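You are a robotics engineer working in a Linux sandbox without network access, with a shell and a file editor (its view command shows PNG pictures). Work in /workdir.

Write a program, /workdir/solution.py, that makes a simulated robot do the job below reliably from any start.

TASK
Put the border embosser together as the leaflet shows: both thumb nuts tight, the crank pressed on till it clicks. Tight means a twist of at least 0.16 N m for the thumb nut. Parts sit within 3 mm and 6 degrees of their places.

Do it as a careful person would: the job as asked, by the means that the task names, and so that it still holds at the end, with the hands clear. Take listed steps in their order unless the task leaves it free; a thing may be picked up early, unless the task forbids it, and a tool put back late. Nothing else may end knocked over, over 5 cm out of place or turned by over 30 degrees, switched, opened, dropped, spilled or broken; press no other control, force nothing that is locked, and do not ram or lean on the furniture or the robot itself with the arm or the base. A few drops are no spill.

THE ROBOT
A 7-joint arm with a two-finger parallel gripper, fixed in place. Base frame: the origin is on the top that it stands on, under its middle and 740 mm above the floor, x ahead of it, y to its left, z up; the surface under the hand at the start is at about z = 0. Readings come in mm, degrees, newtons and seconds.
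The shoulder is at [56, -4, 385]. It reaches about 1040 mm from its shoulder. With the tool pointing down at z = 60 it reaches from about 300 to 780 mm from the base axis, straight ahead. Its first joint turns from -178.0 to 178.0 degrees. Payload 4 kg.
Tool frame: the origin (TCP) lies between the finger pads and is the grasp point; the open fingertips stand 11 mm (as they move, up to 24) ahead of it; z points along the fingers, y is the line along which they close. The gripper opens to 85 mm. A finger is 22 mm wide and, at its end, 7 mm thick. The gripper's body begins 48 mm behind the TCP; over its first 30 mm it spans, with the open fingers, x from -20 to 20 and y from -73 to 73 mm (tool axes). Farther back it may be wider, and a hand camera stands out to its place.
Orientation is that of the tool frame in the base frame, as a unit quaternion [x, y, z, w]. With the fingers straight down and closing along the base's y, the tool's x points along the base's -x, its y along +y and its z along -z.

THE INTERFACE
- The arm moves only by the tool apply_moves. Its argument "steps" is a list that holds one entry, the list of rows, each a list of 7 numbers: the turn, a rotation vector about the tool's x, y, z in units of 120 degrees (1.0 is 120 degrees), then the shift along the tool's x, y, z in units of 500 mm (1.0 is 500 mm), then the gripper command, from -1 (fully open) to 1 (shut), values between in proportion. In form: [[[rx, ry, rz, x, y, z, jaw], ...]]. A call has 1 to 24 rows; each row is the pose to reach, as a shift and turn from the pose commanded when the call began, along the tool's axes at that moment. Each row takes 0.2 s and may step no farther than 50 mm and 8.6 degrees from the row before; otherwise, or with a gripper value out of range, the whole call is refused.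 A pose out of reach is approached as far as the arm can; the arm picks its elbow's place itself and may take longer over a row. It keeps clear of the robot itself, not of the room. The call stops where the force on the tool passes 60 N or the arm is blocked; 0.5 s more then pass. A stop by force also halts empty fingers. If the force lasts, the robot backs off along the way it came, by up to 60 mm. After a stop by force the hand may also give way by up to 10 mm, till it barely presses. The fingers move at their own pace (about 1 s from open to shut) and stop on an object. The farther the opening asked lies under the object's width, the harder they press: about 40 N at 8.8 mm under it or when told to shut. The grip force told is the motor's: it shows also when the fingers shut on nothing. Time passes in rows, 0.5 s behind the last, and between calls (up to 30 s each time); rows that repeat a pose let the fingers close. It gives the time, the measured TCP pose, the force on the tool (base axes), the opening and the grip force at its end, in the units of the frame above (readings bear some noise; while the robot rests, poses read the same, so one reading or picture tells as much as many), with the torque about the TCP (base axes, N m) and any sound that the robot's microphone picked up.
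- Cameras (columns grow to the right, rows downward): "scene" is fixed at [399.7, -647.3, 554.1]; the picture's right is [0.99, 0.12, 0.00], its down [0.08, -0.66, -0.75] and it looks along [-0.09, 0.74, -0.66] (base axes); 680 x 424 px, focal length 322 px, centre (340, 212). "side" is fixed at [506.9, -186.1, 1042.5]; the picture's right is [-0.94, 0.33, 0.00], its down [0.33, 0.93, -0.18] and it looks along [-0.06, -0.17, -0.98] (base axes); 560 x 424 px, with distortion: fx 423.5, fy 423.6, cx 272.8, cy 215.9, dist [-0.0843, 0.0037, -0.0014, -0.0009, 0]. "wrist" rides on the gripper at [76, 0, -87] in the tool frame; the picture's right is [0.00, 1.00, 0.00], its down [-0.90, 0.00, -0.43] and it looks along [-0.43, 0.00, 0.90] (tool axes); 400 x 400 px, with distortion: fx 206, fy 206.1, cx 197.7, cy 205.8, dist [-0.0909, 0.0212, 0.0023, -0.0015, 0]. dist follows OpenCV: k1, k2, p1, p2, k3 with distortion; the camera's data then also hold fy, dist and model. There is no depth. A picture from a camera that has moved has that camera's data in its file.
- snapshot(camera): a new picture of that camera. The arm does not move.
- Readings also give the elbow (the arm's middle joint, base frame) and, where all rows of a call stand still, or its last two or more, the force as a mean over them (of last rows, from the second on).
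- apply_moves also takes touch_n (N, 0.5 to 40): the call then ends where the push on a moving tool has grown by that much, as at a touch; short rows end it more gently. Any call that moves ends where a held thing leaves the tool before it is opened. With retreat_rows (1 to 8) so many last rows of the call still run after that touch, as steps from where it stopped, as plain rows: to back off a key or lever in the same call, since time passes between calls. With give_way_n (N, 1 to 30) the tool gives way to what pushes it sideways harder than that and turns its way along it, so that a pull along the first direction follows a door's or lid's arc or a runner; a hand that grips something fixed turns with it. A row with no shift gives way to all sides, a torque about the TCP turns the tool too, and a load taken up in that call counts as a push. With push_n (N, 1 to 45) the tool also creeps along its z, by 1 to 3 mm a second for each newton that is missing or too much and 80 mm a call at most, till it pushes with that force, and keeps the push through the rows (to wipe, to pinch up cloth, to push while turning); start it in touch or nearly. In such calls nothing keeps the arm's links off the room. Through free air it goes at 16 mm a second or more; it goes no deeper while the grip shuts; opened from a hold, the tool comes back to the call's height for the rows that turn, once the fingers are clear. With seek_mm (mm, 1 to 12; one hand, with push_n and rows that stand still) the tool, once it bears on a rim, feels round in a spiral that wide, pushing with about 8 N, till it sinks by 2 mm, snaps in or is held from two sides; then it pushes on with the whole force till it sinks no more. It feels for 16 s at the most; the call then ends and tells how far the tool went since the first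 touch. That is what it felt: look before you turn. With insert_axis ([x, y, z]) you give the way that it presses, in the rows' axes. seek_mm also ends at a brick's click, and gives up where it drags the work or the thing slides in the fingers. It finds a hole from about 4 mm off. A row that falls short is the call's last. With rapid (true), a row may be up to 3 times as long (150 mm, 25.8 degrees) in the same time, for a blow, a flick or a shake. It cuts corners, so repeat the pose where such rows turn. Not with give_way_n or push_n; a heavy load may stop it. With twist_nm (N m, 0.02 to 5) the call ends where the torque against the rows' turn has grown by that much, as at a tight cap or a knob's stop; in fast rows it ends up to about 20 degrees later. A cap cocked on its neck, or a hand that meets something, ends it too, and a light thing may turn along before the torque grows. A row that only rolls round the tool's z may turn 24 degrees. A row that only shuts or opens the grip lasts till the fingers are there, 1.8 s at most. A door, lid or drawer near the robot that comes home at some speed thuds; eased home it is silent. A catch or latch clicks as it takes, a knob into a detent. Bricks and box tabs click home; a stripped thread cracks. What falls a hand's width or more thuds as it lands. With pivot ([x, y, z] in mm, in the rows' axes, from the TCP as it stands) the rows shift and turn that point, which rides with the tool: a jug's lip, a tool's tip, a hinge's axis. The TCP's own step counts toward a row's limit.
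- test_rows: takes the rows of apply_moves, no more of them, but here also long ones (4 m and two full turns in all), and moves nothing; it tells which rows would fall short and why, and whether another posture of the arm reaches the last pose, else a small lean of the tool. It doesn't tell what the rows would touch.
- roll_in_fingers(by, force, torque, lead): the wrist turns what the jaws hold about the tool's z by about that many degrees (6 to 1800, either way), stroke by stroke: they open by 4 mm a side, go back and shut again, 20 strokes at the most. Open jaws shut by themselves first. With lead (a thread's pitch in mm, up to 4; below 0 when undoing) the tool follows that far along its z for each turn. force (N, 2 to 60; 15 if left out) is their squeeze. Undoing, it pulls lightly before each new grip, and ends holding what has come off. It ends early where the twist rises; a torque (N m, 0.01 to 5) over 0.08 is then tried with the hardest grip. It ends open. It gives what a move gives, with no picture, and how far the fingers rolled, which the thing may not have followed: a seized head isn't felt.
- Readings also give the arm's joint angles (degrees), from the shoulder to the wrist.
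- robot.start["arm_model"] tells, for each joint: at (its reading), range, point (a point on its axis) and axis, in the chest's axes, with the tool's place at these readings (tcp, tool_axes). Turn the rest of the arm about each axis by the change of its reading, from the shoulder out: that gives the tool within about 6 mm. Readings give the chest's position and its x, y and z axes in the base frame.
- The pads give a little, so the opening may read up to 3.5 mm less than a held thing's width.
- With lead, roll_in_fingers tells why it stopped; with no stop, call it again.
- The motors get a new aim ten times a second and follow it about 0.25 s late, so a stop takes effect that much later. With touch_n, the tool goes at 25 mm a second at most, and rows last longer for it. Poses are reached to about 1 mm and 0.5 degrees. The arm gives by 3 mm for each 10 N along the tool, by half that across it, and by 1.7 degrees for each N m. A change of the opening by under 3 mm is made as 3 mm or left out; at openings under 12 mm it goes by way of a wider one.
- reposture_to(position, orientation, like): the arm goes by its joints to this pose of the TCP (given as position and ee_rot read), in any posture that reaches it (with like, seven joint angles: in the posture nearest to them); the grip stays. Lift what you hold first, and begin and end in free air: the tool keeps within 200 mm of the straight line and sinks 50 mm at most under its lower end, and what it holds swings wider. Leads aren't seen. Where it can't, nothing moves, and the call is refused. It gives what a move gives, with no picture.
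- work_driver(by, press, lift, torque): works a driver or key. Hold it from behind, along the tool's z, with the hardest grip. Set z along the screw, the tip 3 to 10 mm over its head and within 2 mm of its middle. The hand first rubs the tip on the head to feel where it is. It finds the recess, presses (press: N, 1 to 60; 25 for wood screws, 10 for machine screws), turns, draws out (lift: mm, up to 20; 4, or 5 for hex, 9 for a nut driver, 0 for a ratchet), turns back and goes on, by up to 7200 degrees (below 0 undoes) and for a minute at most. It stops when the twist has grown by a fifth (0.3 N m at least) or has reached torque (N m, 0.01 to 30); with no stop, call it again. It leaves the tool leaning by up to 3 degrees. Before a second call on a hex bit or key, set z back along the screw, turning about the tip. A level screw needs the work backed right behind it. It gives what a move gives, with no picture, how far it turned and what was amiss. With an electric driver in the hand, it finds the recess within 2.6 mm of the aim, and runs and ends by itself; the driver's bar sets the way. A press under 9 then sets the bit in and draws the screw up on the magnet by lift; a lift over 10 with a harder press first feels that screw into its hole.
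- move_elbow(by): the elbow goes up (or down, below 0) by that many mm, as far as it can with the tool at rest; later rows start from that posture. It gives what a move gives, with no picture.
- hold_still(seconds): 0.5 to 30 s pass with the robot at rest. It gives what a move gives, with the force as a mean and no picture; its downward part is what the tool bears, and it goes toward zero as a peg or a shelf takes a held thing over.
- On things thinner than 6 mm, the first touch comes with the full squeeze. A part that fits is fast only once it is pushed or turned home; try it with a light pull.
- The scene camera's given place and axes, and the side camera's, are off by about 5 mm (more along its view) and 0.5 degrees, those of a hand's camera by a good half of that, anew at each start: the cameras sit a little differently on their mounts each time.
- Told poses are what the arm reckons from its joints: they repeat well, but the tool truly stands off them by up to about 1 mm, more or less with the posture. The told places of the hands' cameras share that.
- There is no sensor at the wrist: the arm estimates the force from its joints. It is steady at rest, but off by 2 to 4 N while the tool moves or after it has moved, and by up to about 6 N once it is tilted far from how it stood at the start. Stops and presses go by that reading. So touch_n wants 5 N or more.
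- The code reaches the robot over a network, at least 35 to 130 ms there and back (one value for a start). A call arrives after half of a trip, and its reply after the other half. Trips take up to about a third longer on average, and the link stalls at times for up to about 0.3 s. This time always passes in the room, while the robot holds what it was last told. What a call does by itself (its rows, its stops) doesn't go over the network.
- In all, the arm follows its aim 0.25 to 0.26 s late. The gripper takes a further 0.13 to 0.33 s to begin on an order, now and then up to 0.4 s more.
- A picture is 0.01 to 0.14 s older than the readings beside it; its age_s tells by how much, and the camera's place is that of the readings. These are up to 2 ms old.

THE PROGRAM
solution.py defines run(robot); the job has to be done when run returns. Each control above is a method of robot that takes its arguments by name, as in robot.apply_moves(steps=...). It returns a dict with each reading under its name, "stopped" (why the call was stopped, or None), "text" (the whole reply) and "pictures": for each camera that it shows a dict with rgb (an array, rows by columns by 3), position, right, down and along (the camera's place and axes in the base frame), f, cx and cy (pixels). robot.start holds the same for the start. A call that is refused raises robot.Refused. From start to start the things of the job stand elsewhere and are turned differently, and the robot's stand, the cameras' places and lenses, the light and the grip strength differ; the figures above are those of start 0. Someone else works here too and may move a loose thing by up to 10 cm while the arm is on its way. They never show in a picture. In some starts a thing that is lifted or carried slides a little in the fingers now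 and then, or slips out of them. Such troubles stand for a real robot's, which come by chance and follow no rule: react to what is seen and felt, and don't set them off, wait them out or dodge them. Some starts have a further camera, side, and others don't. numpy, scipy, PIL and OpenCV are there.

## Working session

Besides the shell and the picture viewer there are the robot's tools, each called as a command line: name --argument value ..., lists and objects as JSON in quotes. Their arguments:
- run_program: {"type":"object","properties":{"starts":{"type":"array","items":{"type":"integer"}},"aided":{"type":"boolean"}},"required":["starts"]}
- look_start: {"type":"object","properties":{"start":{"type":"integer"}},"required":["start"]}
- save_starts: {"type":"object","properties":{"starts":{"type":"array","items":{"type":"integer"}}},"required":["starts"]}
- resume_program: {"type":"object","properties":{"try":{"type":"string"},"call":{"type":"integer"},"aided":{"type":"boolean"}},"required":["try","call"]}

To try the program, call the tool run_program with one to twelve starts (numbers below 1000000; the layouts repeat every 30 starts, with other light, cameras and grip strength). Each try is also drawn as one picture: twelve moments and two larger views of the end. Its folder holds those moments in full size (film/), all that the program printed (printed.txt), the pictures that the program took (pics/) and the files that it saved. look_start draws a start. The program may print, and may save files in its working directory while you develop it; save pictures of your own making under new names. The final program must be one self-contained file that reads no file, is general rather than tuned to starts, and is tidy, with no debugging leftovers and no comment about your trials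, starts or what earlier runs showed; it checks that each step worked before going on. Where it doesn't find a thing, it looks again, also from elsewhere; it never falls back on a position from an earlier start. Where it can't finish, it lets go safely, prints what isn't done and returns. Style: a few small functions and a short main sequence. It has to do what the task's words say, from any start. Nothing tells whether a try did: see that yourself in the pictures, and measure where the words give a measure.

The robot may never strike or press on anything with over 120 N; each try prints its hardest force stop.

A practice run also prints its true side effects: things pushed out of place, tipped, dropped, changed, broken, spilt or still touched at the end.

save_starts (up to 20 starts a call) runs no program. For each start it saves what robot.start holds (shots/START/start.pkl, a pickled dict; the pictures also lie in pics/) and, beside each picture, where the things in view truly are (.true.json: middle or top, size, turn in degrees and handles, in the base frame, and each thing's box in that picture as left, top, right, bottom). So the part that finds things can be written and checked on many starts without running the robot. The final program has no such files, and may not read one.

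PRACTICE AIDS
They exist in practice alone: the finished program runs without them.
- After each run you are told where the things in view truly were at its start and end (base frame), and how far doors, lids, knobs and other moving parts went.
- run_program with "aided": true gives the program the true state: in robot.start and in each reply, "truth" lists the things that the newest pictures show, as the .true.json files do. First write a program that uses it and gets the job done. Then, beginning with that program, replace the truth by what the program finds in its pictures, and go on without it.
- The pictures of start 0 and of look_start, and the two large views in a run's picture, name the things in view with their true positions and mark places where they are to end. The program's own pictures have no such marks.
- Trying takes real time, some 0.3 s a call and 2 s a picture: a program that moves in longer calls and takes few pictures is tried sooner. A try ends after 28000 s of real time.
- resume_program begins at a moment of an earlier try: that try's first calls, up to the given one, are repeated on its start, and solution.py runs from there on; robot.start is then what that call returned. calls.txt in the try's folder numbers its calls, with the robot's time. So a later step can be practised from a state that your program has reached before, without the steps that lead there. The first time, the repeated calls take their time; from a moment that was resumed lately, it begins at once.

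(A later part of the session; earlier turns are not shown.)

```bash
cd /workdir && ls && wc -l src/*.py hooks.py && cat build.sh && cat src/a_head.py src/b_shape.py src/c_parts.py
```

```text
build.sh
cal.pkl
cams.py
d1.py
d10.py
d11.py
d12.py
d13.py
d14.py
d15.py
d16.py
d17.py
d18.py
d19.py
d2.py
d20.py
d21.py
d3.py
d4.py
d5.py
d6.py
d6b.py
d7.py
d8.py
d9.py
dev.py
ed.py
g1.py
g2.py
g3.py
geo.py
h1.py
hooks.py
l0
l1
leaf.py
lg.py
lib0.py
mont.py
old
paints.pk
pics
pv.py
res.py
runs
shots
solution.py
src
start0
t1.py
t2.py
t3.py
t4.py
t5.py
tab.py
v
w1.py
x0.py
x1.py
x2.py
xlib.py
xmodel.py
   99 src/a_head.py
  163 src/b_shape.py
   80 src/c_parts.py
  271 src/d_view.py
  152 src/e_arm.py
   59 src/f_room.py
  168 src/g_table.py
  126 src/h_plan.py
  219 src/i_work.py
   94 src/j_job.py
   83 hooks.py
 1514 total
#!/bin/bash
cat "$@" > solution.py
"""Assembles the border embosser as its leaflet shows.

Parts are found by fitting their shapes to the edges in the wrist camera's pictures. A part that
lies askew or cannot be taken from straight above is first stood upright at a free place.
Lengths are in mm, angles in degrees, poses are 4 x 4 matrices.
"""
import collections
import functools
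import itertools

import cv2
import numpy as np
from scipy.ndimage import maximum_filter1d
from scipy.spatial import cKDTree
from scipy.spatial.transform import Rotation

UP = np.array([0.0, 0.0, 1.0])
MAT_COLOUR = (85, 100, 122)
PALETTE = {  # each paint's colours from shade to highlight, where the mat looks like MAT_COLOUR
    "mat": [(42, 50, 62), MAT_COLOUR, (115, 135, 162)],
    "wood": [(100, 85, 62), (208, 181, 136), (290, 255, 195)],
    "block": [(52, 41, 31), (113, 84, 58), (208, 160, 110), (270, 215, 150)],
    "teal": [(35, 54, 54), (114, 146, 138), (185, 230, 217)],
    "red": [(55, 18, 24), (115, 36, 48), (150, 80, 86), (195, 140, 142)],
    "bronze": [(46, 42, 42), (42, 30, 19), (95, 58, 28), (180, 116, 60), (235, 175, 100), (300, 260, 170)],
    "brass": [(58, 55, 38), (75, 65, 30), (150, 105, 35), (215, 172, 77), (290, 270, 160)],
    "dark": [(15, 16, 18), (47, 46, 46), (78, 76, 76)],
    "pale": [(100, 100, 100), (170, 168, 164), (300, 300, 295)],
    "steel": [(100, 98, 95), (180, 175, 170), (300, 300, 300)],
}
PAINTS = list(PALETTE)


class Failed(Exception):
    """A step did not work."""


# ---------------------------------------------------------------- poses

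def pose(place=(0, 0, 0), turn=(0, 0, 0)):
    """Pose from a place and a rotation vector or matrix."""
    out = np.eye(4)
    turn = np.asarray(turn, float)
    out[:3, :3] = turn if turn.ndim == 2 else cv2.Rodrigues(np.radians(turn))[0]
    out[:3, 3] = place
    return out


def shift(x=0, y=0, z=0):
    return pose((x, y, z))


def spin(x=0, y=0, z=0):
    return pose(turn=(x, y, z))


def inverse(frame):
    return pose(-frame[:3, :3].T @ frame[:3, 3], frame[:3, :3].T)


def apply(frame, points):
    return np.asarray(points, float) @ frame[:3, :3].T + frame[:3, 3]


def turn_of(frame):
    return Rotation.from_matrix(frame[:3, :3]).as_rotvec(degrees=True)


def unit(vector):
    return vector / (np.linalg.norm(vector, axis=-1, keepdims=True) + 1e-12)


def wrap(angle):
    return (angle + 180) % 360 - 180


def heading(vector):
    return np.degrees(np.arctan2(vector[1], vector[0]))


def tilt_of(frame):
    return np.degrees(np.arccos(np.clip(frame[2, 2], -1, 1)))


def distance(a, b):
    return np.linalg.norm(a[:3, 3] - b[:3, 3])


def levelled(frame, height):
    return pose((*frame[:2, 3], height), (0, 0, heading(frame[:3, 0])))


def axes(y, z):
    """Rotation matrix with this z axis and its y axis as near as can be to the given one."""
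    z = unit(np.asarray(z, float))
    x = unit(np.cross(y, z))
    return np.column_stack([x, np.cross(z, x), z])


# ---------------------------------------------------------------- shapes

def steps(low, high, gap, least=2):
    """Middles of equal pieces, each about gap long."""
    count = int(max(least, round((high - low) / gap)))
    return low + (np.arange(count) + 0.5) * (high - low) / count


def lattice(*ranges):
    return np.stack(np.meshgrid(*ranges, indexing="ij"), -1).reshape(-1, len(ranges)).astype(float)


def ring(x, radius, z, gap):
    """Points and tangents of a level circle."""
    angle = steps(0, 2 * np.pi, gap / radius, 10)
    cos, sin, length = np.cos(angle), np.sin(angle), 2 * np.pi * radius / len(angle)
    return np.c_[x + radius * cos, radius * sin, z + 0 * cos, -sin * length, cos * length, 0 * cos]


def segment(a, b, gap):
    span = np.subtract(b, a, dtype=float)
    share = steps(0, 1, gap / np.linalg.norm(span), 1)[:, None]
    return np.c_[a + share * span, np.tile(span / len(share), (len(share), 1))]


class Box:
    def __init__(self, x, y, width, depth, bottom, top, paint=None):
        self.low = np.array([x - width / 2, y - depth / 2, bottom], float)
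        self.high = np.array([x + width / 2, y + depth / 2, top], float)
        self.paint, self.profile = paint, []

    def edges(self, gap):
        corners = sorted(set(itertools.product(*zip(self.low, self.high))))
        return np.vstack([segment(a, b, gap) for a, b in itertools.combinations(corners, 2)
                          if sum(u != v for u, v in zip(a, b)) == 1])

    def patches(self, gap):
        """Points on the surface, with outward normals as long as their patch is large."""
        out = []
        for axis, (side, end) in itertools.product(range(3), ((-1, self.low), (1, self.high))):
            points = lattice(*[[end[k]] if k == axis else steps(self.low[k], self.high[k], gap, 1) for k in range(3)])
            area = np.delete(self.high - self.low, axis).prod() / len(points)
            out.append(np.c_[points, np.tile(np.eye(3)[axis] * side * area, (len(points), 1))])
        return np.vstack(out)

    def hides(self, points, rays, skin):
        a, b = (self.low + skin - points) / rays, (self.high - skin - points) / rays
        return np.maximum(np.minimum(a, b).max(1), 0) < np.maximum(a, b).min(1)


class Round:
    """A turned piece on an upright axis at x, given by the (radius, height) corners of its flank."""

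    def __init__(self, profile, paint=None, x=0.0):
        self.profile, self.paint, self.x = profile, paint, x

    def edges(self, gap):
        return np.vstack([ring(self.x, *corner, gap) for corner in (self.profile[0], self.profile[-1])])

    def patches(self, gap):
        corners = [(0, self.profile[0][1]), *self.profile, (0, self.profile[-1][1])]
        out = []
        for a, b in zip(corners, corners[1:]):
            for r, z, dr, dz in segment(a, b, gap):
                circle = ring(self.x, r, z, gap)
                length = np.linalg.norm(circle[:, 3:], axis=1)
                out.append(np.c_[circle[:, :3], circle[:, 4] * dz, -circle[:, 3] * dz, -dr * length])
        return np.vstack(out)

    def hides(self, points, rays, skin):
        off, flat = points[:, :2] - (self.x, 0), (rays[:, :2] ** 2).sum(1)
        mid = -(off * rays[:, :2]).sum(1) / flat
        hidden = False
        for (r0, bottom), (r1, top) in zip(self.profile, self.profile[1:]):
            half = np.sqrt(np.maximum(mid ** 2 - ((off ** 2).sum(1) - (min(r0, r1) - skin) ** 2) / flat, 0))
            a, b = (bottom + skin - points[:, 2]) / rays[:, 2], (top - skin - points[:, 2]) / rays[:, 2]
            enter = np.maximum(np.maximum(mid - half, np.minimum(a, b)), 0)
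            hidden = hidden | (enter < np.minimum(mid + half, np.maximum(a, b)))
        return hidden


def cylinder(radius, bottom, top, paint=None, x=0.0):
    return Round([(radius, bottom), (radius, top)], paint, x)


def surface(piece, gap):
    return np.vstack([piece.edges(gap)[:, :3], piece.patches(gap)[:, :3]])


class Shape:
    """A solid of boxes and turned pieces, with round holes (x, radius, height) and flat marks on it."""

    def __init__(self, pieces, holes=(), marks=(), gap=2.5):
        self.pieces = pieces
        edges = [each.edges(gap) for each in (*pieces, *marks)] + [ring(*hole, gap) for hole in holes]
        self.edges = np.vstack(edges)
        self.mirrored = np.vstack([(each[:, :3] - each[:, :3].mean(0)) * (k < len(pieces) and pieces[k].paint == "steel")
                                   for k, each in enumerate(edges)])
        self.flanks = np.vstack([np.zeros((0, 6))] + [segment((each.x, *a), (each.x, *b), gap) for each in pieces
                                                      for a, b in zip(each.profile, each.profile[1:])])
        patches = [each.patches(1.8 * gap) for each in pieces]
        self.hulls = [(each.paint, each.edges(2 * gap + 5)[:, :3] if each.profile else lattice(*zip(each.low, each.high)))
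                      for each in pieces]
        self.points = np.vstack([each.edges(gap)[:, :3] for each in pieces] + [each[:, :3] for each in patches])
        self.middle = (self.points.min(0) + self.points.max(0)) / 2
        self.radius = np.linalg.norm(self.points - self.middle, axis=1).max()
        self.patches = np.vstack([np.c_[each, np.full(len(each), PAINTS.index(piece.paint) if piece.paint else -1)]
                                  for piece, each in zip(pieces, patches)])
        for x, radius, z in holes:
            off = self.patches[:, :3] - (x, 0, z)
            self.patches[(np.hypot(off[:, 0], off[:, 1]) < radius) & (abs(off[:, 2]) < 0.1), 6] = -1
        self.patches = self.patches[self.patches[:, 6] >= 0]

    def skin(self):
        """Points close together all over the surface."""
        return np.vstack([surface(each, 1.8) for each in self.pieces]).astype(np.float32)

    def hides(self, points, eye):
        """Whether the solid stands between each point and the eye (all in its own axes)."""
        rays = eye - points + 1e-9
        return np.any([piece.hides(points, rays, 0.1) for piece in self.pieces], axis=0)

    def outline(self, eye, up):
        """Points and tangents of the edges and contours that show; steel's lower edges mirror the floor."""
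        x, r, z, _, dr, dz = self.flanks.T
        cos = (r - dr / dz * (z - eye[2])) / (np.hypot(eye[0] - x, eye[1]) + 1e-6)
        lines = [self.edges[self.mirrored @ up > -1]]
        for side in (1, -1):
            angle = np.arctan2(eye[1], eye[0] - x) + side * np.arccos(np.clip(cos, -1, 1))
            c, s = np.cos(angle), np.sin(angle)
            lines.append(np.c_[x + r * c, r * s, z, dr * c, dr * s, dz][abs(cos) < 1])
        lines = np.vstack(lines)
        return lines[~self.hides(lines[:, :3], eye)]

    def faces(self, eye, up):
        """Points, seen areas and paints of the patches that show; steel is pale only where it faces up."""
        points, normals, paints = self.patches[:, :3], self.patches[:, 3:6], self.patches[:, 6].astype(int)
        area = (normals * unit(eye - points)).sum(1)
        keep = (area > 0) & ((paints != PAINTS.index("steel")) | (unit(normals) @ up > 0.8))
        keep[keep] = ~self.hides(points[keep], eye)
        return points[keep], area[keep], paints[keep]


class Thing:
    """A shape at a pose in the base frame, with the share of it that the pictures bore out."""

    def __init__(self, shape, place, share=1.0):
        self.shape, self.pose, self.share = shape, place, share

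    @property
    def middle(self):
        return apply(self.pose, self.shape.middle)

    def hides(self, points, eye):
        ray, off = points.mean(0) - eye, self.middle - eye
        miss = np.linalg.norm(off - ray * np.clip(off @ ray / (ray @ ray), 0, 1))
        if miss > self.shape.radius + np.linalg.norm(np.ptp(points, axis=0)) / 2:
            return np.zeros(len(points), bool)
        back = inverse(self.pose)
        return self.shape.hides(apply(back, points), apply(back, eye))


# ---------------------------------------------------------------- the kit

class Kind(Shape):
    """A sort of loose part: its shape, the paint it is told by and the ways it may lie and be held.

    A hold is (x, lowest z, highest z, width, turn): the line that the pads bear on, and the way they
    close, in degrees from y. The part looks the same every period degrees about z; 0 means round.
    """

    def __init__(self, name, paint, pieces, holds, holes=(), lies=((90, 0),), period=0, reversible=False, gap=2.0):
        super().__init__(pieces, holes, gap=gap)
        self.name, self.paint, self.holds, self.period = name, paint, holds, period
        self.flips = [np.eye(4)] + [shift(z=2 * self.middle[2]) @ spin(x=180)] * reversible
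        self.mark = self.patches[self.patches[:, 6] == PAINTS.index(paint), :3].mean(0)
        self.rests = [self.resting(spin(z=yaw) @ spin(y=tilt) @ spin(z=roll)) for tilt, roll in ((0, 0), *lies)
                      for yaw in range(0, 360 if tilt % 180 else period or 1, 15 if self.radius > 20 else 30)]

    def resting(self, turn):
        """Turned so, with its paint over the origin and its lowest point at z = 0."""
        return shift(*-apply(turn, self.mark)[:2], -apply(turn, self.points)[:, 2].min()) @ turn


def roller(name, paint, length, tilts):
    pieces = [cylinder(3.7, 0, 16.5, "steel"), cylinder(14.8, 16.5, 51.5, paint), cylinder(3.7, 51.5, length, "steel")]
    return Kind(name, paint, pieces, [(0, 18, 50, 30, 0)], lies=[(tilt, 0) for tilt in tilts],
                reversible=length == 68, gap=2.5)


BUSH = Kind("bush", "bronze", [cylinder(7.2, 0, 8, "bronze"), cylinder(11, 8, 16.7, "bronze")], [(0, 8, 16.5, 22, 0)],
            [(0, 4, 0), (0, 4, 16.7)], [(tilt, 0) for tilt in (30, 60, 90, 120, 150, 180)])
NUT = Kind("thumb nut", "dark", [cylinder(8, 0, 3.5, "dark"), cylinder(14, 3.5, 14, "dark")], [(0, 4, 14, 28, 0)],
           [(0, 4, 0), (0, 4, 14)], [(tilt, 0) for tilt in (20, 42, 90, 140, 180)])
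BRASS = roller("brass roller", "brass", 86, (55, 72, 90, 108))
RUBBER = roller("rubber roller", "dark", 68, (55, 72, 90))
GUIDE = Kind("strip guide", "pale",
             [Box(0, 0, 20, 12, 0, 13, "pale")] + [Box(x, 0, 8.6, 12, 13, 52, "pale") for x in (5.7, -5.7)],
             [(0, 4, 50, 20, 90), (0, 4, 50, 12, 0)], lies=[(90, 0), (90, 90), (180, 0)], period=180, gap=2.5)
SLEEVE = Kind("spacer sleeve", "steel", [cylinder(9, 0, 46.5, "steel")], [(0, 2, 44.5, 18, 0)],
              [(0, 4.1, 0), (0, 4.1, 46.5)], reversible=True)
PLATE = Kind("bridge plate", "teal", [Box(0, 0, 152, 30, 0, 8, "teal")], [(0, 0, 8, 30, 0)],
             [(x, r, z) for x, r in ((15.3, 7.4), (-15.3, 7.4), (62, 4.5), (-62, 4.5)) for z in (0, 8)],
             lies=[(0, 7), (90, 90)], period=180, reversible=True, gap=3)
CRANK = Kind("hand crank", "red",
             [cylinder(9.7, 0, 17.2, "steel"), Box(28, 0, 39.5, 10.5, 10.5, 16.5, "steel"),
              Round([(4.8, 16.5), (7, 22), (7, 41), (6, 44.5), (3, 46.3)], "red", x=41)],
             [(0, 0, 17, 20, 0), (0, 0, 17, 20, 180), *((41, 22, 41, 14, turn) for turn in range(0, 360, 90))],
             [(0, 4, 0)], [(15, 0), (90, 86), (90, 274), (76, 80), (76, 280), (90, 97), (90, 263)], period=360, gap=2.5)
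STOCK = {PLATE: 1, BRASS: 1, RUBBER: 1, CRANK: 1, GUIDE: 2, NUT: 2, BUSH: 4, SLEEVE: 2}

BASE = Shape([Box(0, 0, 164, 92, 0, 16, "teal"), Box(50, -32, 48, 16, 15.7, 16.05, "red"),
              cylinder(4, 16, 84, "steel", 62), cylinder(4, 16, 84, "steel", -62)], [(15.3, 7.6, 16), (-15.3, 7.6, 16)],
             [Box(0, y, 21.4, 13.4, 16, 16) for y in (29, -29)], gap=4)
BOARD = Shape([Box(0, -50, 700, 300, -8, 0, "mat")], gap=15)
LAID_OUT = Shape([*BOARD.pieces, Box(0, 0, 164, 92, 0, 16, "teal"), Box(0, -102, 152, 30, 10, 18, "teal")], gap=10)
BLOCKS = Shape([Box(170, 30, 32, 32, 0, 17, "block"), Box(-170, 30, 32, 32, 0, 17, "block"),
                Box(40, -102, 8, 36, 0, 10, "block"), Box(-40, -102, 8, 36, 0, 10, "block"),
                Box(22, -163, 8, 18, 0, 11, "block")])
LEAFLET = Shape([Box(0, 148.5, 420, 297, -2, 0, "pale")], gap=10)
LEAFLET_ROOM = Shape([Box(0, 200, 640, 160, 0, 270)], gap=40)
WALL_TOPS = Shape([Box(0, 400, 900, 20, 325, 330), Box(670, 100, 20, 700, 595, 600)], gap=40)
ROBOT = Shape([Box(15, 46, 210, 348, 0, 100, "dark"), cylinder(125, 0, 75, "pale"), cylinder(55, 100, 450, "pale", 60),
               Box(-60, 185, 70, 70, 100, 900, "mat")], gap=20)
MAT_TOP = 8.0

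Seat = collections.namedtuple("Seat", "kind place depth aside", defaults=(0, 0))
SEATS = [  # the leaflet's order: where each part sits on the base, how deep it slides, how far aside it comes down
    Seat(BUSH, shift(-15.3, 0, 8), 8), Seat(BUSH, shift(15.3, 0, 8), 8),
    Seat(RUBBER, shift(-15.3, 0, 8.4), 16.5), Seat(BRASS, shift(15.3, 0, 8.4), 16.5, 3),
    Seat(GUIDE, shift(0, 29, 8), 8), Seat(GUIDE, shift(0, -29, 8), 8),
    Seat(SLEEVE, shift(-62, 0, 16), 68), Seat(SLEEVE, shift(62, 0, 16), 68),
    Seat(PLATE, shift(0, 0, 62.5), 32),
    Seat(BUSH, shift(-15.3, 0, 62.5), 14), Seat(BUSH, shift(15.3, 0, 62.5), 32),
    Seat(NUT, shift(-62, 0, 78.7), 5.3), Seat(NUT, shift(62, 0, 78.7), 5.3),
    Seat(CRANK, shift(15.3, 0, 82.9), 11.5)]
HOLDERS = [Seat(PLATE, shift(0, -102, 10))]
HOLDERS += [Seat(kind, shift(x, 30, 0.5), 16.5) for kind in (BRASS, RUBBER) for x in (170, -170)]
HOLDERS += [Seat(CRANK, shift(22, -163) @ spin(z=yaw) @ shift(-26)) for yaw in range(-150, 181, 30) if yaw != 90]
NUT_RUN, PITCH, CRANK_RUN = 8.2, 1.25, 3.6  # a nut is screwed, and the crank pressed, so far down from its seat
```

```bash
cd /workdir && cat src/d_view.py src/e_arm.py
```

```text
# ---------------------------------------------------------------- pictures

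class Camera:
    """What is learnt about a camera: its pose from the TCP and the gains that even out its colours."""

    def __init__(self, picture, origin):
        frame = self.frame(picture, origin)
        self.mount = shift(*apply(inverse(frame), picture["position"]))
        self.gains = np.ones(3)

    @staticmethod
    def frame(picture, origin):
        return pose(origin, np.column_stack([picture[key] for key in ("right", "down", "along")]))


def colour_features(colours):
    """Warmth, greenness and brightness, each in units of its spread on one paint."""
    red, green, blue = np.moveaxis(colours, -1, 0)
    total = red + green + blue + 30
    return np.stack([(red - blue) / total / 0.04, (green - (red + blue) / 2) / total / 0.02, np.log(total) / 0.22], -1)


class View:
    """One picture, with maps of how well each pixel fits an edge or a paint."""
    RIM, WAYS = 120, 8

    def __init__(self, picture, camera, tool=None, opening=None):
        self.picture, self.camera = picture, camera
        self.frame = camera.frame(picture, picture["position"] if tool is None else tool[:3, 3])
        self.image = cv2.GaussianBlur(picture["rgb"].astype(np.float32), (0, 0), 0.7)
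        self.clear = np.zeros(self.image.shape[:2], np.uint8)
        self.clear[2:-2, 2:-2] = 1
        self.others, self.maps, self.taken = [], None, None
        if tool is not None:
            corners = [lattice(*zip(*box)) for box in hand_boxes(opening)[[0, 1, 2, 4, 5, 6]]]
            corners += [lattice((-20, 20), (side * opening * 0.4, side * 110), (-35, -50)) for side in (1, -1)]
            self.clear[int(0.82 * len(self.clear)):] = 0
            self.clear[self.covered([apply(tool, each) for each in corners])] = 0

    @property
    def pose(self):
        return self.frame @ self.camera.mount

    def project(self, points, mount=None):
        local = apply(inverse(self.frame @ (self.camera.mount if mount is None else mount)), points)
        x, y = np.moveaxis(np.clip(local[..., :2] / np.maximum(local[..., 2:], 1), -1.6, 1.6), -1, 0)
        k1, k2, p1, p2, k3 = self.picture.get("dist", np.zeros(5))
        r = x * x + y * y
        radial = 1 + r * (k1 + r * (k2 + r * k3))
        u = x * radial + 2 * p1 * x * y + p2 * (r + 2 * x * x)
        v = y * radial + 2 * p2 * x * y + p1 * (r + 2 * y * y)
        f = self.picture["f"]
        return np.stack([f * u + self.picture["cx"], self.picture.get("fy", f) * v + self.picture["cy"]], -1)

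    def covered(self, solids):
        """The pixels within the hull of any of these sets of points."""
        mask = np.zeros_like(self.clear)
        for points in solids:
            ahead = apply(inverse(self.pose), points)[:, 2] > 10
            if ahead.sum() > 2:
                cv2.fillConvexPoly(mask, cv2.convexHull(np.round(self.project(points[ahead])).astype(np.int32)), 1)
        return mask > 0

    def at(self, image, pixels):
        rows, columns = image.shape[:2]
        return image[np.clip(np.rint(pixels[..., 1]), 0, rows - 1).astype(int),
                     np.clip(np.rint(pixels[..., 0]), 0, columns - 1).astype(int)]

    def likeness(self):
        """For each paint, how much each pixel looks like it."""
        features = colour_features(self.image * self.camera.gains).astype(np.float32)
        out = {}
        for paint, ramp in PALETTE.items():
            shades = np.vstack([np.linspace(a, b, 5) for a, b in zip(ramp, ramp[1:])])
            shades = colour_features(np.minimum(shades, 255 * self.camera.gains)).astype(np.float32)
            nearest = (features ** 2).sum(-1) + ((shades ** 2).sum(1) - 2 * features @ shades.T).min(-1)
            out[paint] = np.exp(-nearest / 4).astype(np.float16)
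        return out

    def edginess(self):
        """For each way across, how much each pixel looks like an edge."""
        image = np.sqrt(cv2.GaussianBlur(self.image, (0, 0), 0.8) + 10)
        across, down = (cv2.Sobel(image, -1, *order) / 8 for order in ((1, 0), (0, 1)))
        slopes = [np.linalg.norm(across * np.cos(way) + down * np.sin(way), axis=2)
                  for way in np.arange(self.WAYS) * np.pi / self.WAYS]
        return [(np.minimum(np.maximum(slope - 0.5 * slopes[k - self.WAYS // 2], 0) / 0.6, 1) - 0.25).astype(np.float16)
                for k, slope in enumerate(slopes)]

    def expect(self, others):
        """Makes the maps: a pixel speaks for a paint as far as the other things do not account for it."""
        self.others = others
        like = self.likeness
        mat = self.covered([apply(each.pose, BOARD.points) for each in others if each.shape is BOARD])
        backdrop = np.maximum(np.where(mat, like["mat"], like["wood"]), 0.25).astype(np.float32)
        self.taken = np.zeros((*mat.shape, len(PAINTS)), bool)
        for k, paint in enumerate(PAINTS):
            mask = self.covered([apply(each.pose, hull) for each in others for own, hull in each.shape.hulls if own == paint])
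            mask = self.taken[..., k] = cv2.dilate(mask.astype(np.uint8), np.ones((5, 5))) > 0
            backdrop[mask] = np.maximum(backdrop[mask], like[paint][mask])
        printed = self.covered([apply(each.pose, LEAFLET.points) for each in others if each.shape is LEAFLET])
        backdrop[printed] = np.maximum(backdrop[printed], 0.6)
        layers = np.array([like[paint] - backdrop for paint in PAINTS] + self.edginess) * self.clear
        self.maps = np.pad((100 * layers).astype(np.int8), ((0, 0), (self.RIM, self.RIM), (self.RIM, self.RIM)))

    def cells(self, layers, pixels):
        """Flat indices into the maps."""
        _, rows, columns = self.maps.shape
        column, row = np.clip(np.rint(pixels).astype(int) + self.RIM, 0, (columns - 1, rows - 1)).T
        return (layers * rows + row) * columns + column

    def open_to(self, points):
        """Whether each point shows, as far as the hand and the other things go."""
        hidden = self.at(self.clear, self.project(points)) == 0
        for each in self.others if len(points) else ():
            hidden |= each.hides(points, self.pose[:3, 3])
        return ~hidden

    def faces(self, shape, place):
        """Points of the visible surface in the base frame, their paints, cells in the maps and areas."""
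        points, areas, paints = shape.faces(apply(inverse(place), self.pose[:3, 3]), place[2, :3])
        points = apply(place, points)
        return points, paints, self.cells(paints, self.project(points)), areas

    def lines(self, shape, place):
        """Model points of the visible outline, their pixels, normals in the picture and weights as areas."""
        lines = shape.outline(apply(inverse(place), self.pose[:3, 3]), place[2, :3])
        pixels = self.project(apply(place, lines[:, :3]))
        along = self.project(apply(place, lines[:, :3] + 0.1 * lines[:, 3:])) - pixels
        scale = np.linalg.norm(apply(place, shape.middle) - self.pose[:3, 3]) / self.picture["f"]
        return lines[:, :3], pixels, unit(along[:, ::-1] * (-1, 1)), 40 * scale * np.linalg.norm(along, axis=1)

    def tally(self, shape, place, shifts):
        """How well the shape fits at each of these small shifts from the pose."""
        _, _, cells, areas = self.faces(shape, place)
        _, pixels, normals, lengths = self.lines(shape, place)
        ways = np.rint(np.arctan2(normals[:, 1], normals[:, 0]) * self.WAYS / np.pi).astype(int) % self.WAYS
        cells = np.r_[cells, self.cells(len(PAINTS) + ways, pixels)]
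        middle = apply(place, shape.middle)
        moves = np.rint(self.project(middle + shifts) - self.project(middle)).astype(int) @ (1, self.maps.shape[2])
        moves, back = np.unique(moves, return_inverse=True)
        return (self.maps.take(moves[:, None] + cells, mode="clip") @ np.r_[areas, lengths].astype(np.float32))[back] / 100

    def rate(self, shape, place):
        """How much of the shape's paint and outline is found, how much of them shows and how much is hidden."""
        patches, paints, cells, areas = self.faces(shape, place)
        telling = ~self.at(self.taken, self.project(patches))[np.arange(len(paints)), paints]
        points, pixels, _, lengths = self.lines(shape, place)
        _, found, _, weights = self.match(shape, place, 1.5)
        scores = np.r_[self.maps.take(cells) / 100, weights * np.exp(-((found - pixels) ** 2).sum(1) / 0.8) - 0.2]
        shows = self.open_to(np.vstack([patches, apply(place, points)]))
        sizes = np.r_[areas * (0.3 + 0.7 * telling), lengths]
        return np.array([scores @ (sizes * shows), sizes @ shows, sizes @ ~shows])

    def match(self, shape, place, span):
        """For each outline point, the picture's edge within span pixels of it, and a weight."""
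        points, pixels, normals, _ = self.lines(shape, place)
        offsets = np.arange(-span - 1.5, span + 1.6, 0.25)
        grid = (pixels[:, None] + offsets[:, None] * normals[:, None]).astype(np.float32)
        colours = np.sqrt(np.maximum(cv2.remap(self.image, grid[..., 0], grid[..., 1], cv2.INTER_CUBIC), 0) + 10)
        slope = np.linalg.norm(colours[:, 8:] - colours[:, :-8], axis=2)
        left, mid, right, offsets = slope[:, :-4], slope[:, 2:-2], slope[:, 4:], offsets[6:-6]
        peaks = (mid >= slope[:, 1:-3]) & (mid >= slope[:, 3:-1])
        worth = peaks * mid / (mid + 1.5) * np.exp(-0.5 * (offsets / span) ** 2)
        best = np.arange(len(points)), worth.argmax(1)
        fine = np.clip((left - right)[best] / ((left - 2 * mid + right)[best] - 1e-6) / 4, -0.25, 0.25)
        weight = peaks[best] * np.clip(mid[best] - 0.3, 0, 1) * self.open_to(apply(place, points))
        return points, pixels + (offsets[best[1]] + fine)[:, None] * normals, normals, weight


FREE, LEVEL = np.diag((0.02, 0.02, 0.2, 0.05, 0.05, 0.02)), np.diag((0.02, 0.02, 10, 30, 30, 0.02))


def refine(shape, views, place, stiffness, spans=(4, 3, 2, 1.5)):
    """Moves a pose till the shape's outline lies on the pictures' edges; stiffness weighs its shift and turn."""
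    prior = place
    for span in spans:
        matches = [view.match(shape, place, span) for view in views]

        def misfit(change):
            moved = nudged(shape, place, change)
            off = np.r_[apply(moved, shape.middle) - apply(prior, shape.middle), turn_of(moved @ inverse(prior))]
            return np.concatenate([((view.project(apply(moved, points)) - found) * normals).sum(1)
                                   for view, (points, found, normals, _) in zip(views, matches)] + [stiffness @ off])
        place = nudged(shape, place, robust_step(misfit, 6, np.concatenate([m[3] for m in matches]), span / 4))
    return place


def nudged(shape, place, change):
    """The pose shifted, and turned about the shape's middle, in base axes."""
    middle = apply(place, shape.middle)
    return pose(middle + change[:3], change[3:]) @ shift(*-middle) @ place


def robust_step(misfit, count, weights, scale):
    """Gauss-Newton step that discounts outliers; misfits beyond the weights count in full."""
    start = misfit(np.zeros(count))
    slopes = np.column_stack([(misfit(row) - start) / 0.01 for row in np.eye(count) * 0.01])
    change, trust = np.zeros(count), np.ones(len(start))
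    for _ in range(5):
        trust[:len(weights)] = weights / (1 + ((start + slopes @ change)[:len(weights)] / scale) ** 2)
        change = -np.linalg.solve(slopes.T @ (slopes * trust[:, None]) + 1e-3 * np.eye(count), slopes.T @ (start * trust))
    return change


def rate(shape, views, place):
    """The evidence for the shape at this pose, as a share of what could have been seen."""
    found, shown, hidden = sum(view.rate(shape, place) for view in views)
    return found / (shown + 0.15 * hidden + 300)


def grid(reach, step, lifts=(0,)):
    span = np.arange(-reach, reach + 0.1, step)
    return lattice(span, span, lifts)


def search(shape, views, places, shifts):
    """Each of the poses at its best shift, the best fitting first."""
    tallies = np.array([sum(view.tally(shape, place, shifts) for view in views) for place in places])
    return [shift(*shifts[tallies[k].argmax()]) @ places[k] for k in np.argsort(-tallies.max(1))]


def narrow_down(shape, views, place, *stages):
    """Searches on the level, stage by stage; a stage is the reach of its shifts and of its turns."""
    for reach, turn in stages:
        turns = [nudged(shape, place, (0, 0, 0, 0, 0, yaw)) for yaw in np.linspace(-turn, turn, 9)]
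        place = search(shape, views, turns, grid(reach, reach / 10))[0]
    return place


def spots(views, paint, frame, xs, ys, heights, size, count):
    """The places, on a grid in the frame, where the views agree most on a blob of this paint."""
    best = []
    for height in heights:
        points = apply(frame, lattice(xs, ys, [0])) * (1, 1, 0) + (0, 0, height)
        votes, seen = np.zeros((2, len(points)), np.float32)
        for view in views:
            pixels = view.project(points)
            votes += np.maximum(view.maps.take(view.cells(PAINTS.index(paint), pixels)), -10) / 100
            seen += view.at(view.clear, pixels)
        votes = (votes / (seen + 0.5)).reshape(len(xs), -1)
        votes = cv2.GaussianBlur(votes, (0, 0), size) - 0.8 * np.maximum(cv2.GaussianBlur(votes, (0, 0), 4 * size), 0)
        peaks = np.flatnonzero(votes == cv2.dilate(votes, np.ones((9, 9))))
        best += [(votes.flat[k], points[k]) for k in peaks if votes.flat[k] > 0.05]
    out = []
    for _, point in sorted(best, key=lambda each: -each[0]):
        if len(out) < count and all(np.linalg.norm((point - other)[:2]) > 15 for other in out):
            out.append(point)
    return out


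def calibrate(camera, views, base):
    """Finds the camera's mount together with the base's pose; the base stands level at its known height."""
    told = camera.mount
    for span in (8, 6, 4, 3, 2, 1.5):
        matches = [view.match(BASE, base, span) for view in views]

        def changed(change):
            return base @ pose((*change[:2], 0), (0, 0, change[2])), camera.mount @ pose(change[3:6], change[6:])

        def misfit(change):
            place, mount = changed(change)
            off = inverse(told) @ mount
            return np.concatenate([((view.project(apply(place, points), mount) - found) * normals).sum(1)
                                   for view, (points, found, normals, _) in zip(views, matches)]
                                  + [0.1 * off[:3, 3], turn_of(off)])
        base, camera.mount = changed(robust_step(misfit, 9, np.concatenate([m[3] for m in matches]), span / 4))
    return base


# ---------------------------------------------------------------- the arm

SHOULDER = np.array([60.0, 0.0, 385.0])
UPPER_ARM, FOREARM, WRIST = 421.0, 314.0, 309.0
OPEN = 85.0
EYE = (76, 0, -87)
CRUISE, CARRY = 100.0, 35.0  # least heights on the way, empty and with a part


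def tip_depth(opening):
    """How far the fingertips stand ahead of the TCP."""
    return min(24.0, np.sqrt(57.15 ** 2 - (opening / 2 - 5.3) ** 2) - 32.4)


def hand_boxes(opening):
    """Boxes round the fingers (the first eight), the gripper's body, the wrist and the cameras."""
    half, tip = opening / 2, tip_depth(opening)
    finger = [((-11, half, tip - 20), (11, half + 8, tip)),
              ((-12, half, tip - 40), (12, half + 15, tip - 20)),
              ((-16, half + 2, tip - 58), (16, half + 30, tip - 38)),
              ((-20, max(0, half - 14), -78), (20, max(half + 31, 58), tip - 56))]
    other = [((a[0], -b[1], a[2]), (b[0], -a[1], b[2])) for a, b in finger]
    body = [((-20, -45, -78), (20, 45, -48)), ((-40, -45, -140), (40, 45, -72)), ((-48, -48, -360), (48, 48, -125)),
            ((35, -16, -120), (100, 16, -80)), ((-65, -20, -125), (-35, 20, -85)), ((35, -52, -155), (80, 52, -112))]
    return np.array(finger + other + body, float)


def bearing(place):
    return heading(place[:3, 3] - SHOULDER)


def downward(point, roll=0.0):
    """Tool pose with the fingers straight down and the last joint at about this angle."""
    return pose(point, (0, 0, heading(SHOULDER - point) + roll)) @ spin(y=180)


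def elbow_for(wrist):
    """The elbow's highest place for this place of the wrist."""
    span = wrist - SHOULDER
    length = np.linalg.norm(span)
    along = (UPPER_ARM ** 2 - FOREARM ** 2 + length ** 2) / (2 * length)
    rise = unit(UP - span * span[2] / length ** 2)
    return SHOULDER + span / length * along + rise * np.sqrt(max(UPPER_ARM ** 2 - along ** 2, 0))


def roll_of(tool):
    """How far the tool is rolled from the middle of the last joint's range."""
    out = unit((apply(tool, (0, 0, -WRIST)) - SHOULDER) * (1, 1, 0))
    middle = axes(np.cross(out, UP), tool[:3, 2])
    return -heading(middle.T @ tool[:3, 0])


def reachable(tool):
    """Whether the arm takes this pose with its elbow up; a wrist bent mostly sideways would swing the elbow out."""
    wrist = apply(tool, (0, 0, -WRIST))
    span = wrist - SHOULDER
    under, aside, along = tool[:3, 2] @ axes(np.cross(UP, span), wrist - elbow_for(wrist))
    return (262 < np.linalg.norm(span) < 715 and np.linalg.norm(span[:2]) > 200 and abs(roll_of(tool)) < 140
            and along > -0.3 and under > -0.35 and abs(aside) < max(0.3, 1.3 * under))


def part_way(start, goal, share):
    """A pose on the straight way; the roll never passes through the last joint's end."""
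    roll = roll_of(goal) - roll_of(start)
    swing = turn_of(inverse(start) @ goal @ spin(z=roll))
    return pose(start[:3, 3] * (1 - share) + goal[:3, 3] * share,
                (start @ spin(*swing * share) @ spin(z=-roll * share))[:3, :3])


def between(start, goal, step=45.0, turn=8.0):
    """Poses on the straight way to the goal, no farther apart than step and turn."""
    angle = 11 * np.linalg.norm(turn_of(inverse(start) @ part_way(start, goal, 0.1)))
    count = int(np.ceil(max(1, distance(start, goal) / step, angle / turn)))
    return [part_way(start, goal, k / count) for k in range(1, count + 1)]


def thinned(poses, step, turn=8.0):
    """Rows along a chain of poses, each as long as step and turn allow."""
    fine = [each for a, b in zip(poses, poses[1:]) for each in between(a, b, step / 4, turn / 4)]
    rows = [poses[0]]
    for this, following in zip(fine, fine[1:]):
        if distance(rows[-1], following) > step or np.linalg.norm(turn_of(inverse(rows[-1]) @ following)) > turn:
            rows.append(this)
    return rows[1:] + [poses[-1]]


class Arm:
    """Moves the robot to poses in its base frame and keeps its last readings."""

    def __init__(self, robot):
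        self.robot, self.jaws = robot, OPEN
        self.read(robot.start)

    def read(self, reply):
        self.reply, self.opening = reply, reply["opening"]
        self.pose = pose(reply["position"], Rotation.from_quat(reply["ee_rot"]).as_matrix())

    @property
    def holding(self):
        return self.opening > self.jaws + 4 and self.reply["finger_force"] > 5

    @property
    def twisted(self):
        """Whether the elbow has swung out or the wrist has flipped."""
        joints = self.reply["joint angles"]
        return abs(joints[2]) > 45 or abs(joints[4]) > 110

    def steps(self, poses):
        """Rows for these poses; their turns run on past half a circle."""
        rows, turn = [], np.zeros(3)
        for each in inverse(self.pose) @ np.array(poses):
            short = turn_of(each)
            turn = min(short, short - 360 * unit(short), key=lambda option: np.linalg.norm(option - turn))
            rows.append(np.r_[turn / 120, each[:3, 3] / 500, np.clip(1 - 2 * self.jaws / OPEN, -1, 1)].tolist())
        return [rows]

    def can_follow(self, poses):
        some = [poses[round(k)] for k in np.linspace(0, len(poses) - 1, min(24, len(poses)))]
        return "every row" in self.robot.test_rows(steps=self.steps(some))["text"]

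    def follow(self, poses, **options):
        """Goes through the poses; tells whether nothing stopped it."""
        rows = list(poses)
        while rows:
            rows[:1] = between(self.pose, rows[0], 49, 8.5)
            self.read(self.robot.apply_moves(steps=self.steps(rows[:24]), **options))
            if self.reply["stopped"]:
                return False
            rows = rows[24:]
        return True

    def move(self, goal, step=45.0, **options):
        return self.follow(between(self.pose, goal, step), **options)

    def rise(self, height, step=45.0):
        return self.move(shift(z=height) @ self.pose, step)

    def grip(self, opening):
        self.jaws = opening
        self.follow([self.pose])

    def settle(self):
        self.read(self.robot.hold_still(seconds=0.5))

    def recentre(self, tool):
        """Goes high up to this upright pose, in the plain posture: elbow up, wrist unflipped."""
        self.rise(max(0, tool[2, 3] - self.pose[2, 3]))
        self.read(self.robot.reposture_to(
            position=tool[:3, 3].tolist(), orientation=Rotation.from_matrix(tool[:3, :3]).as_quat().tolist(),
            like=[float(bearing(tool)), 25, 0, 90, 0, 65, float(roll_of(tool))]))
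```

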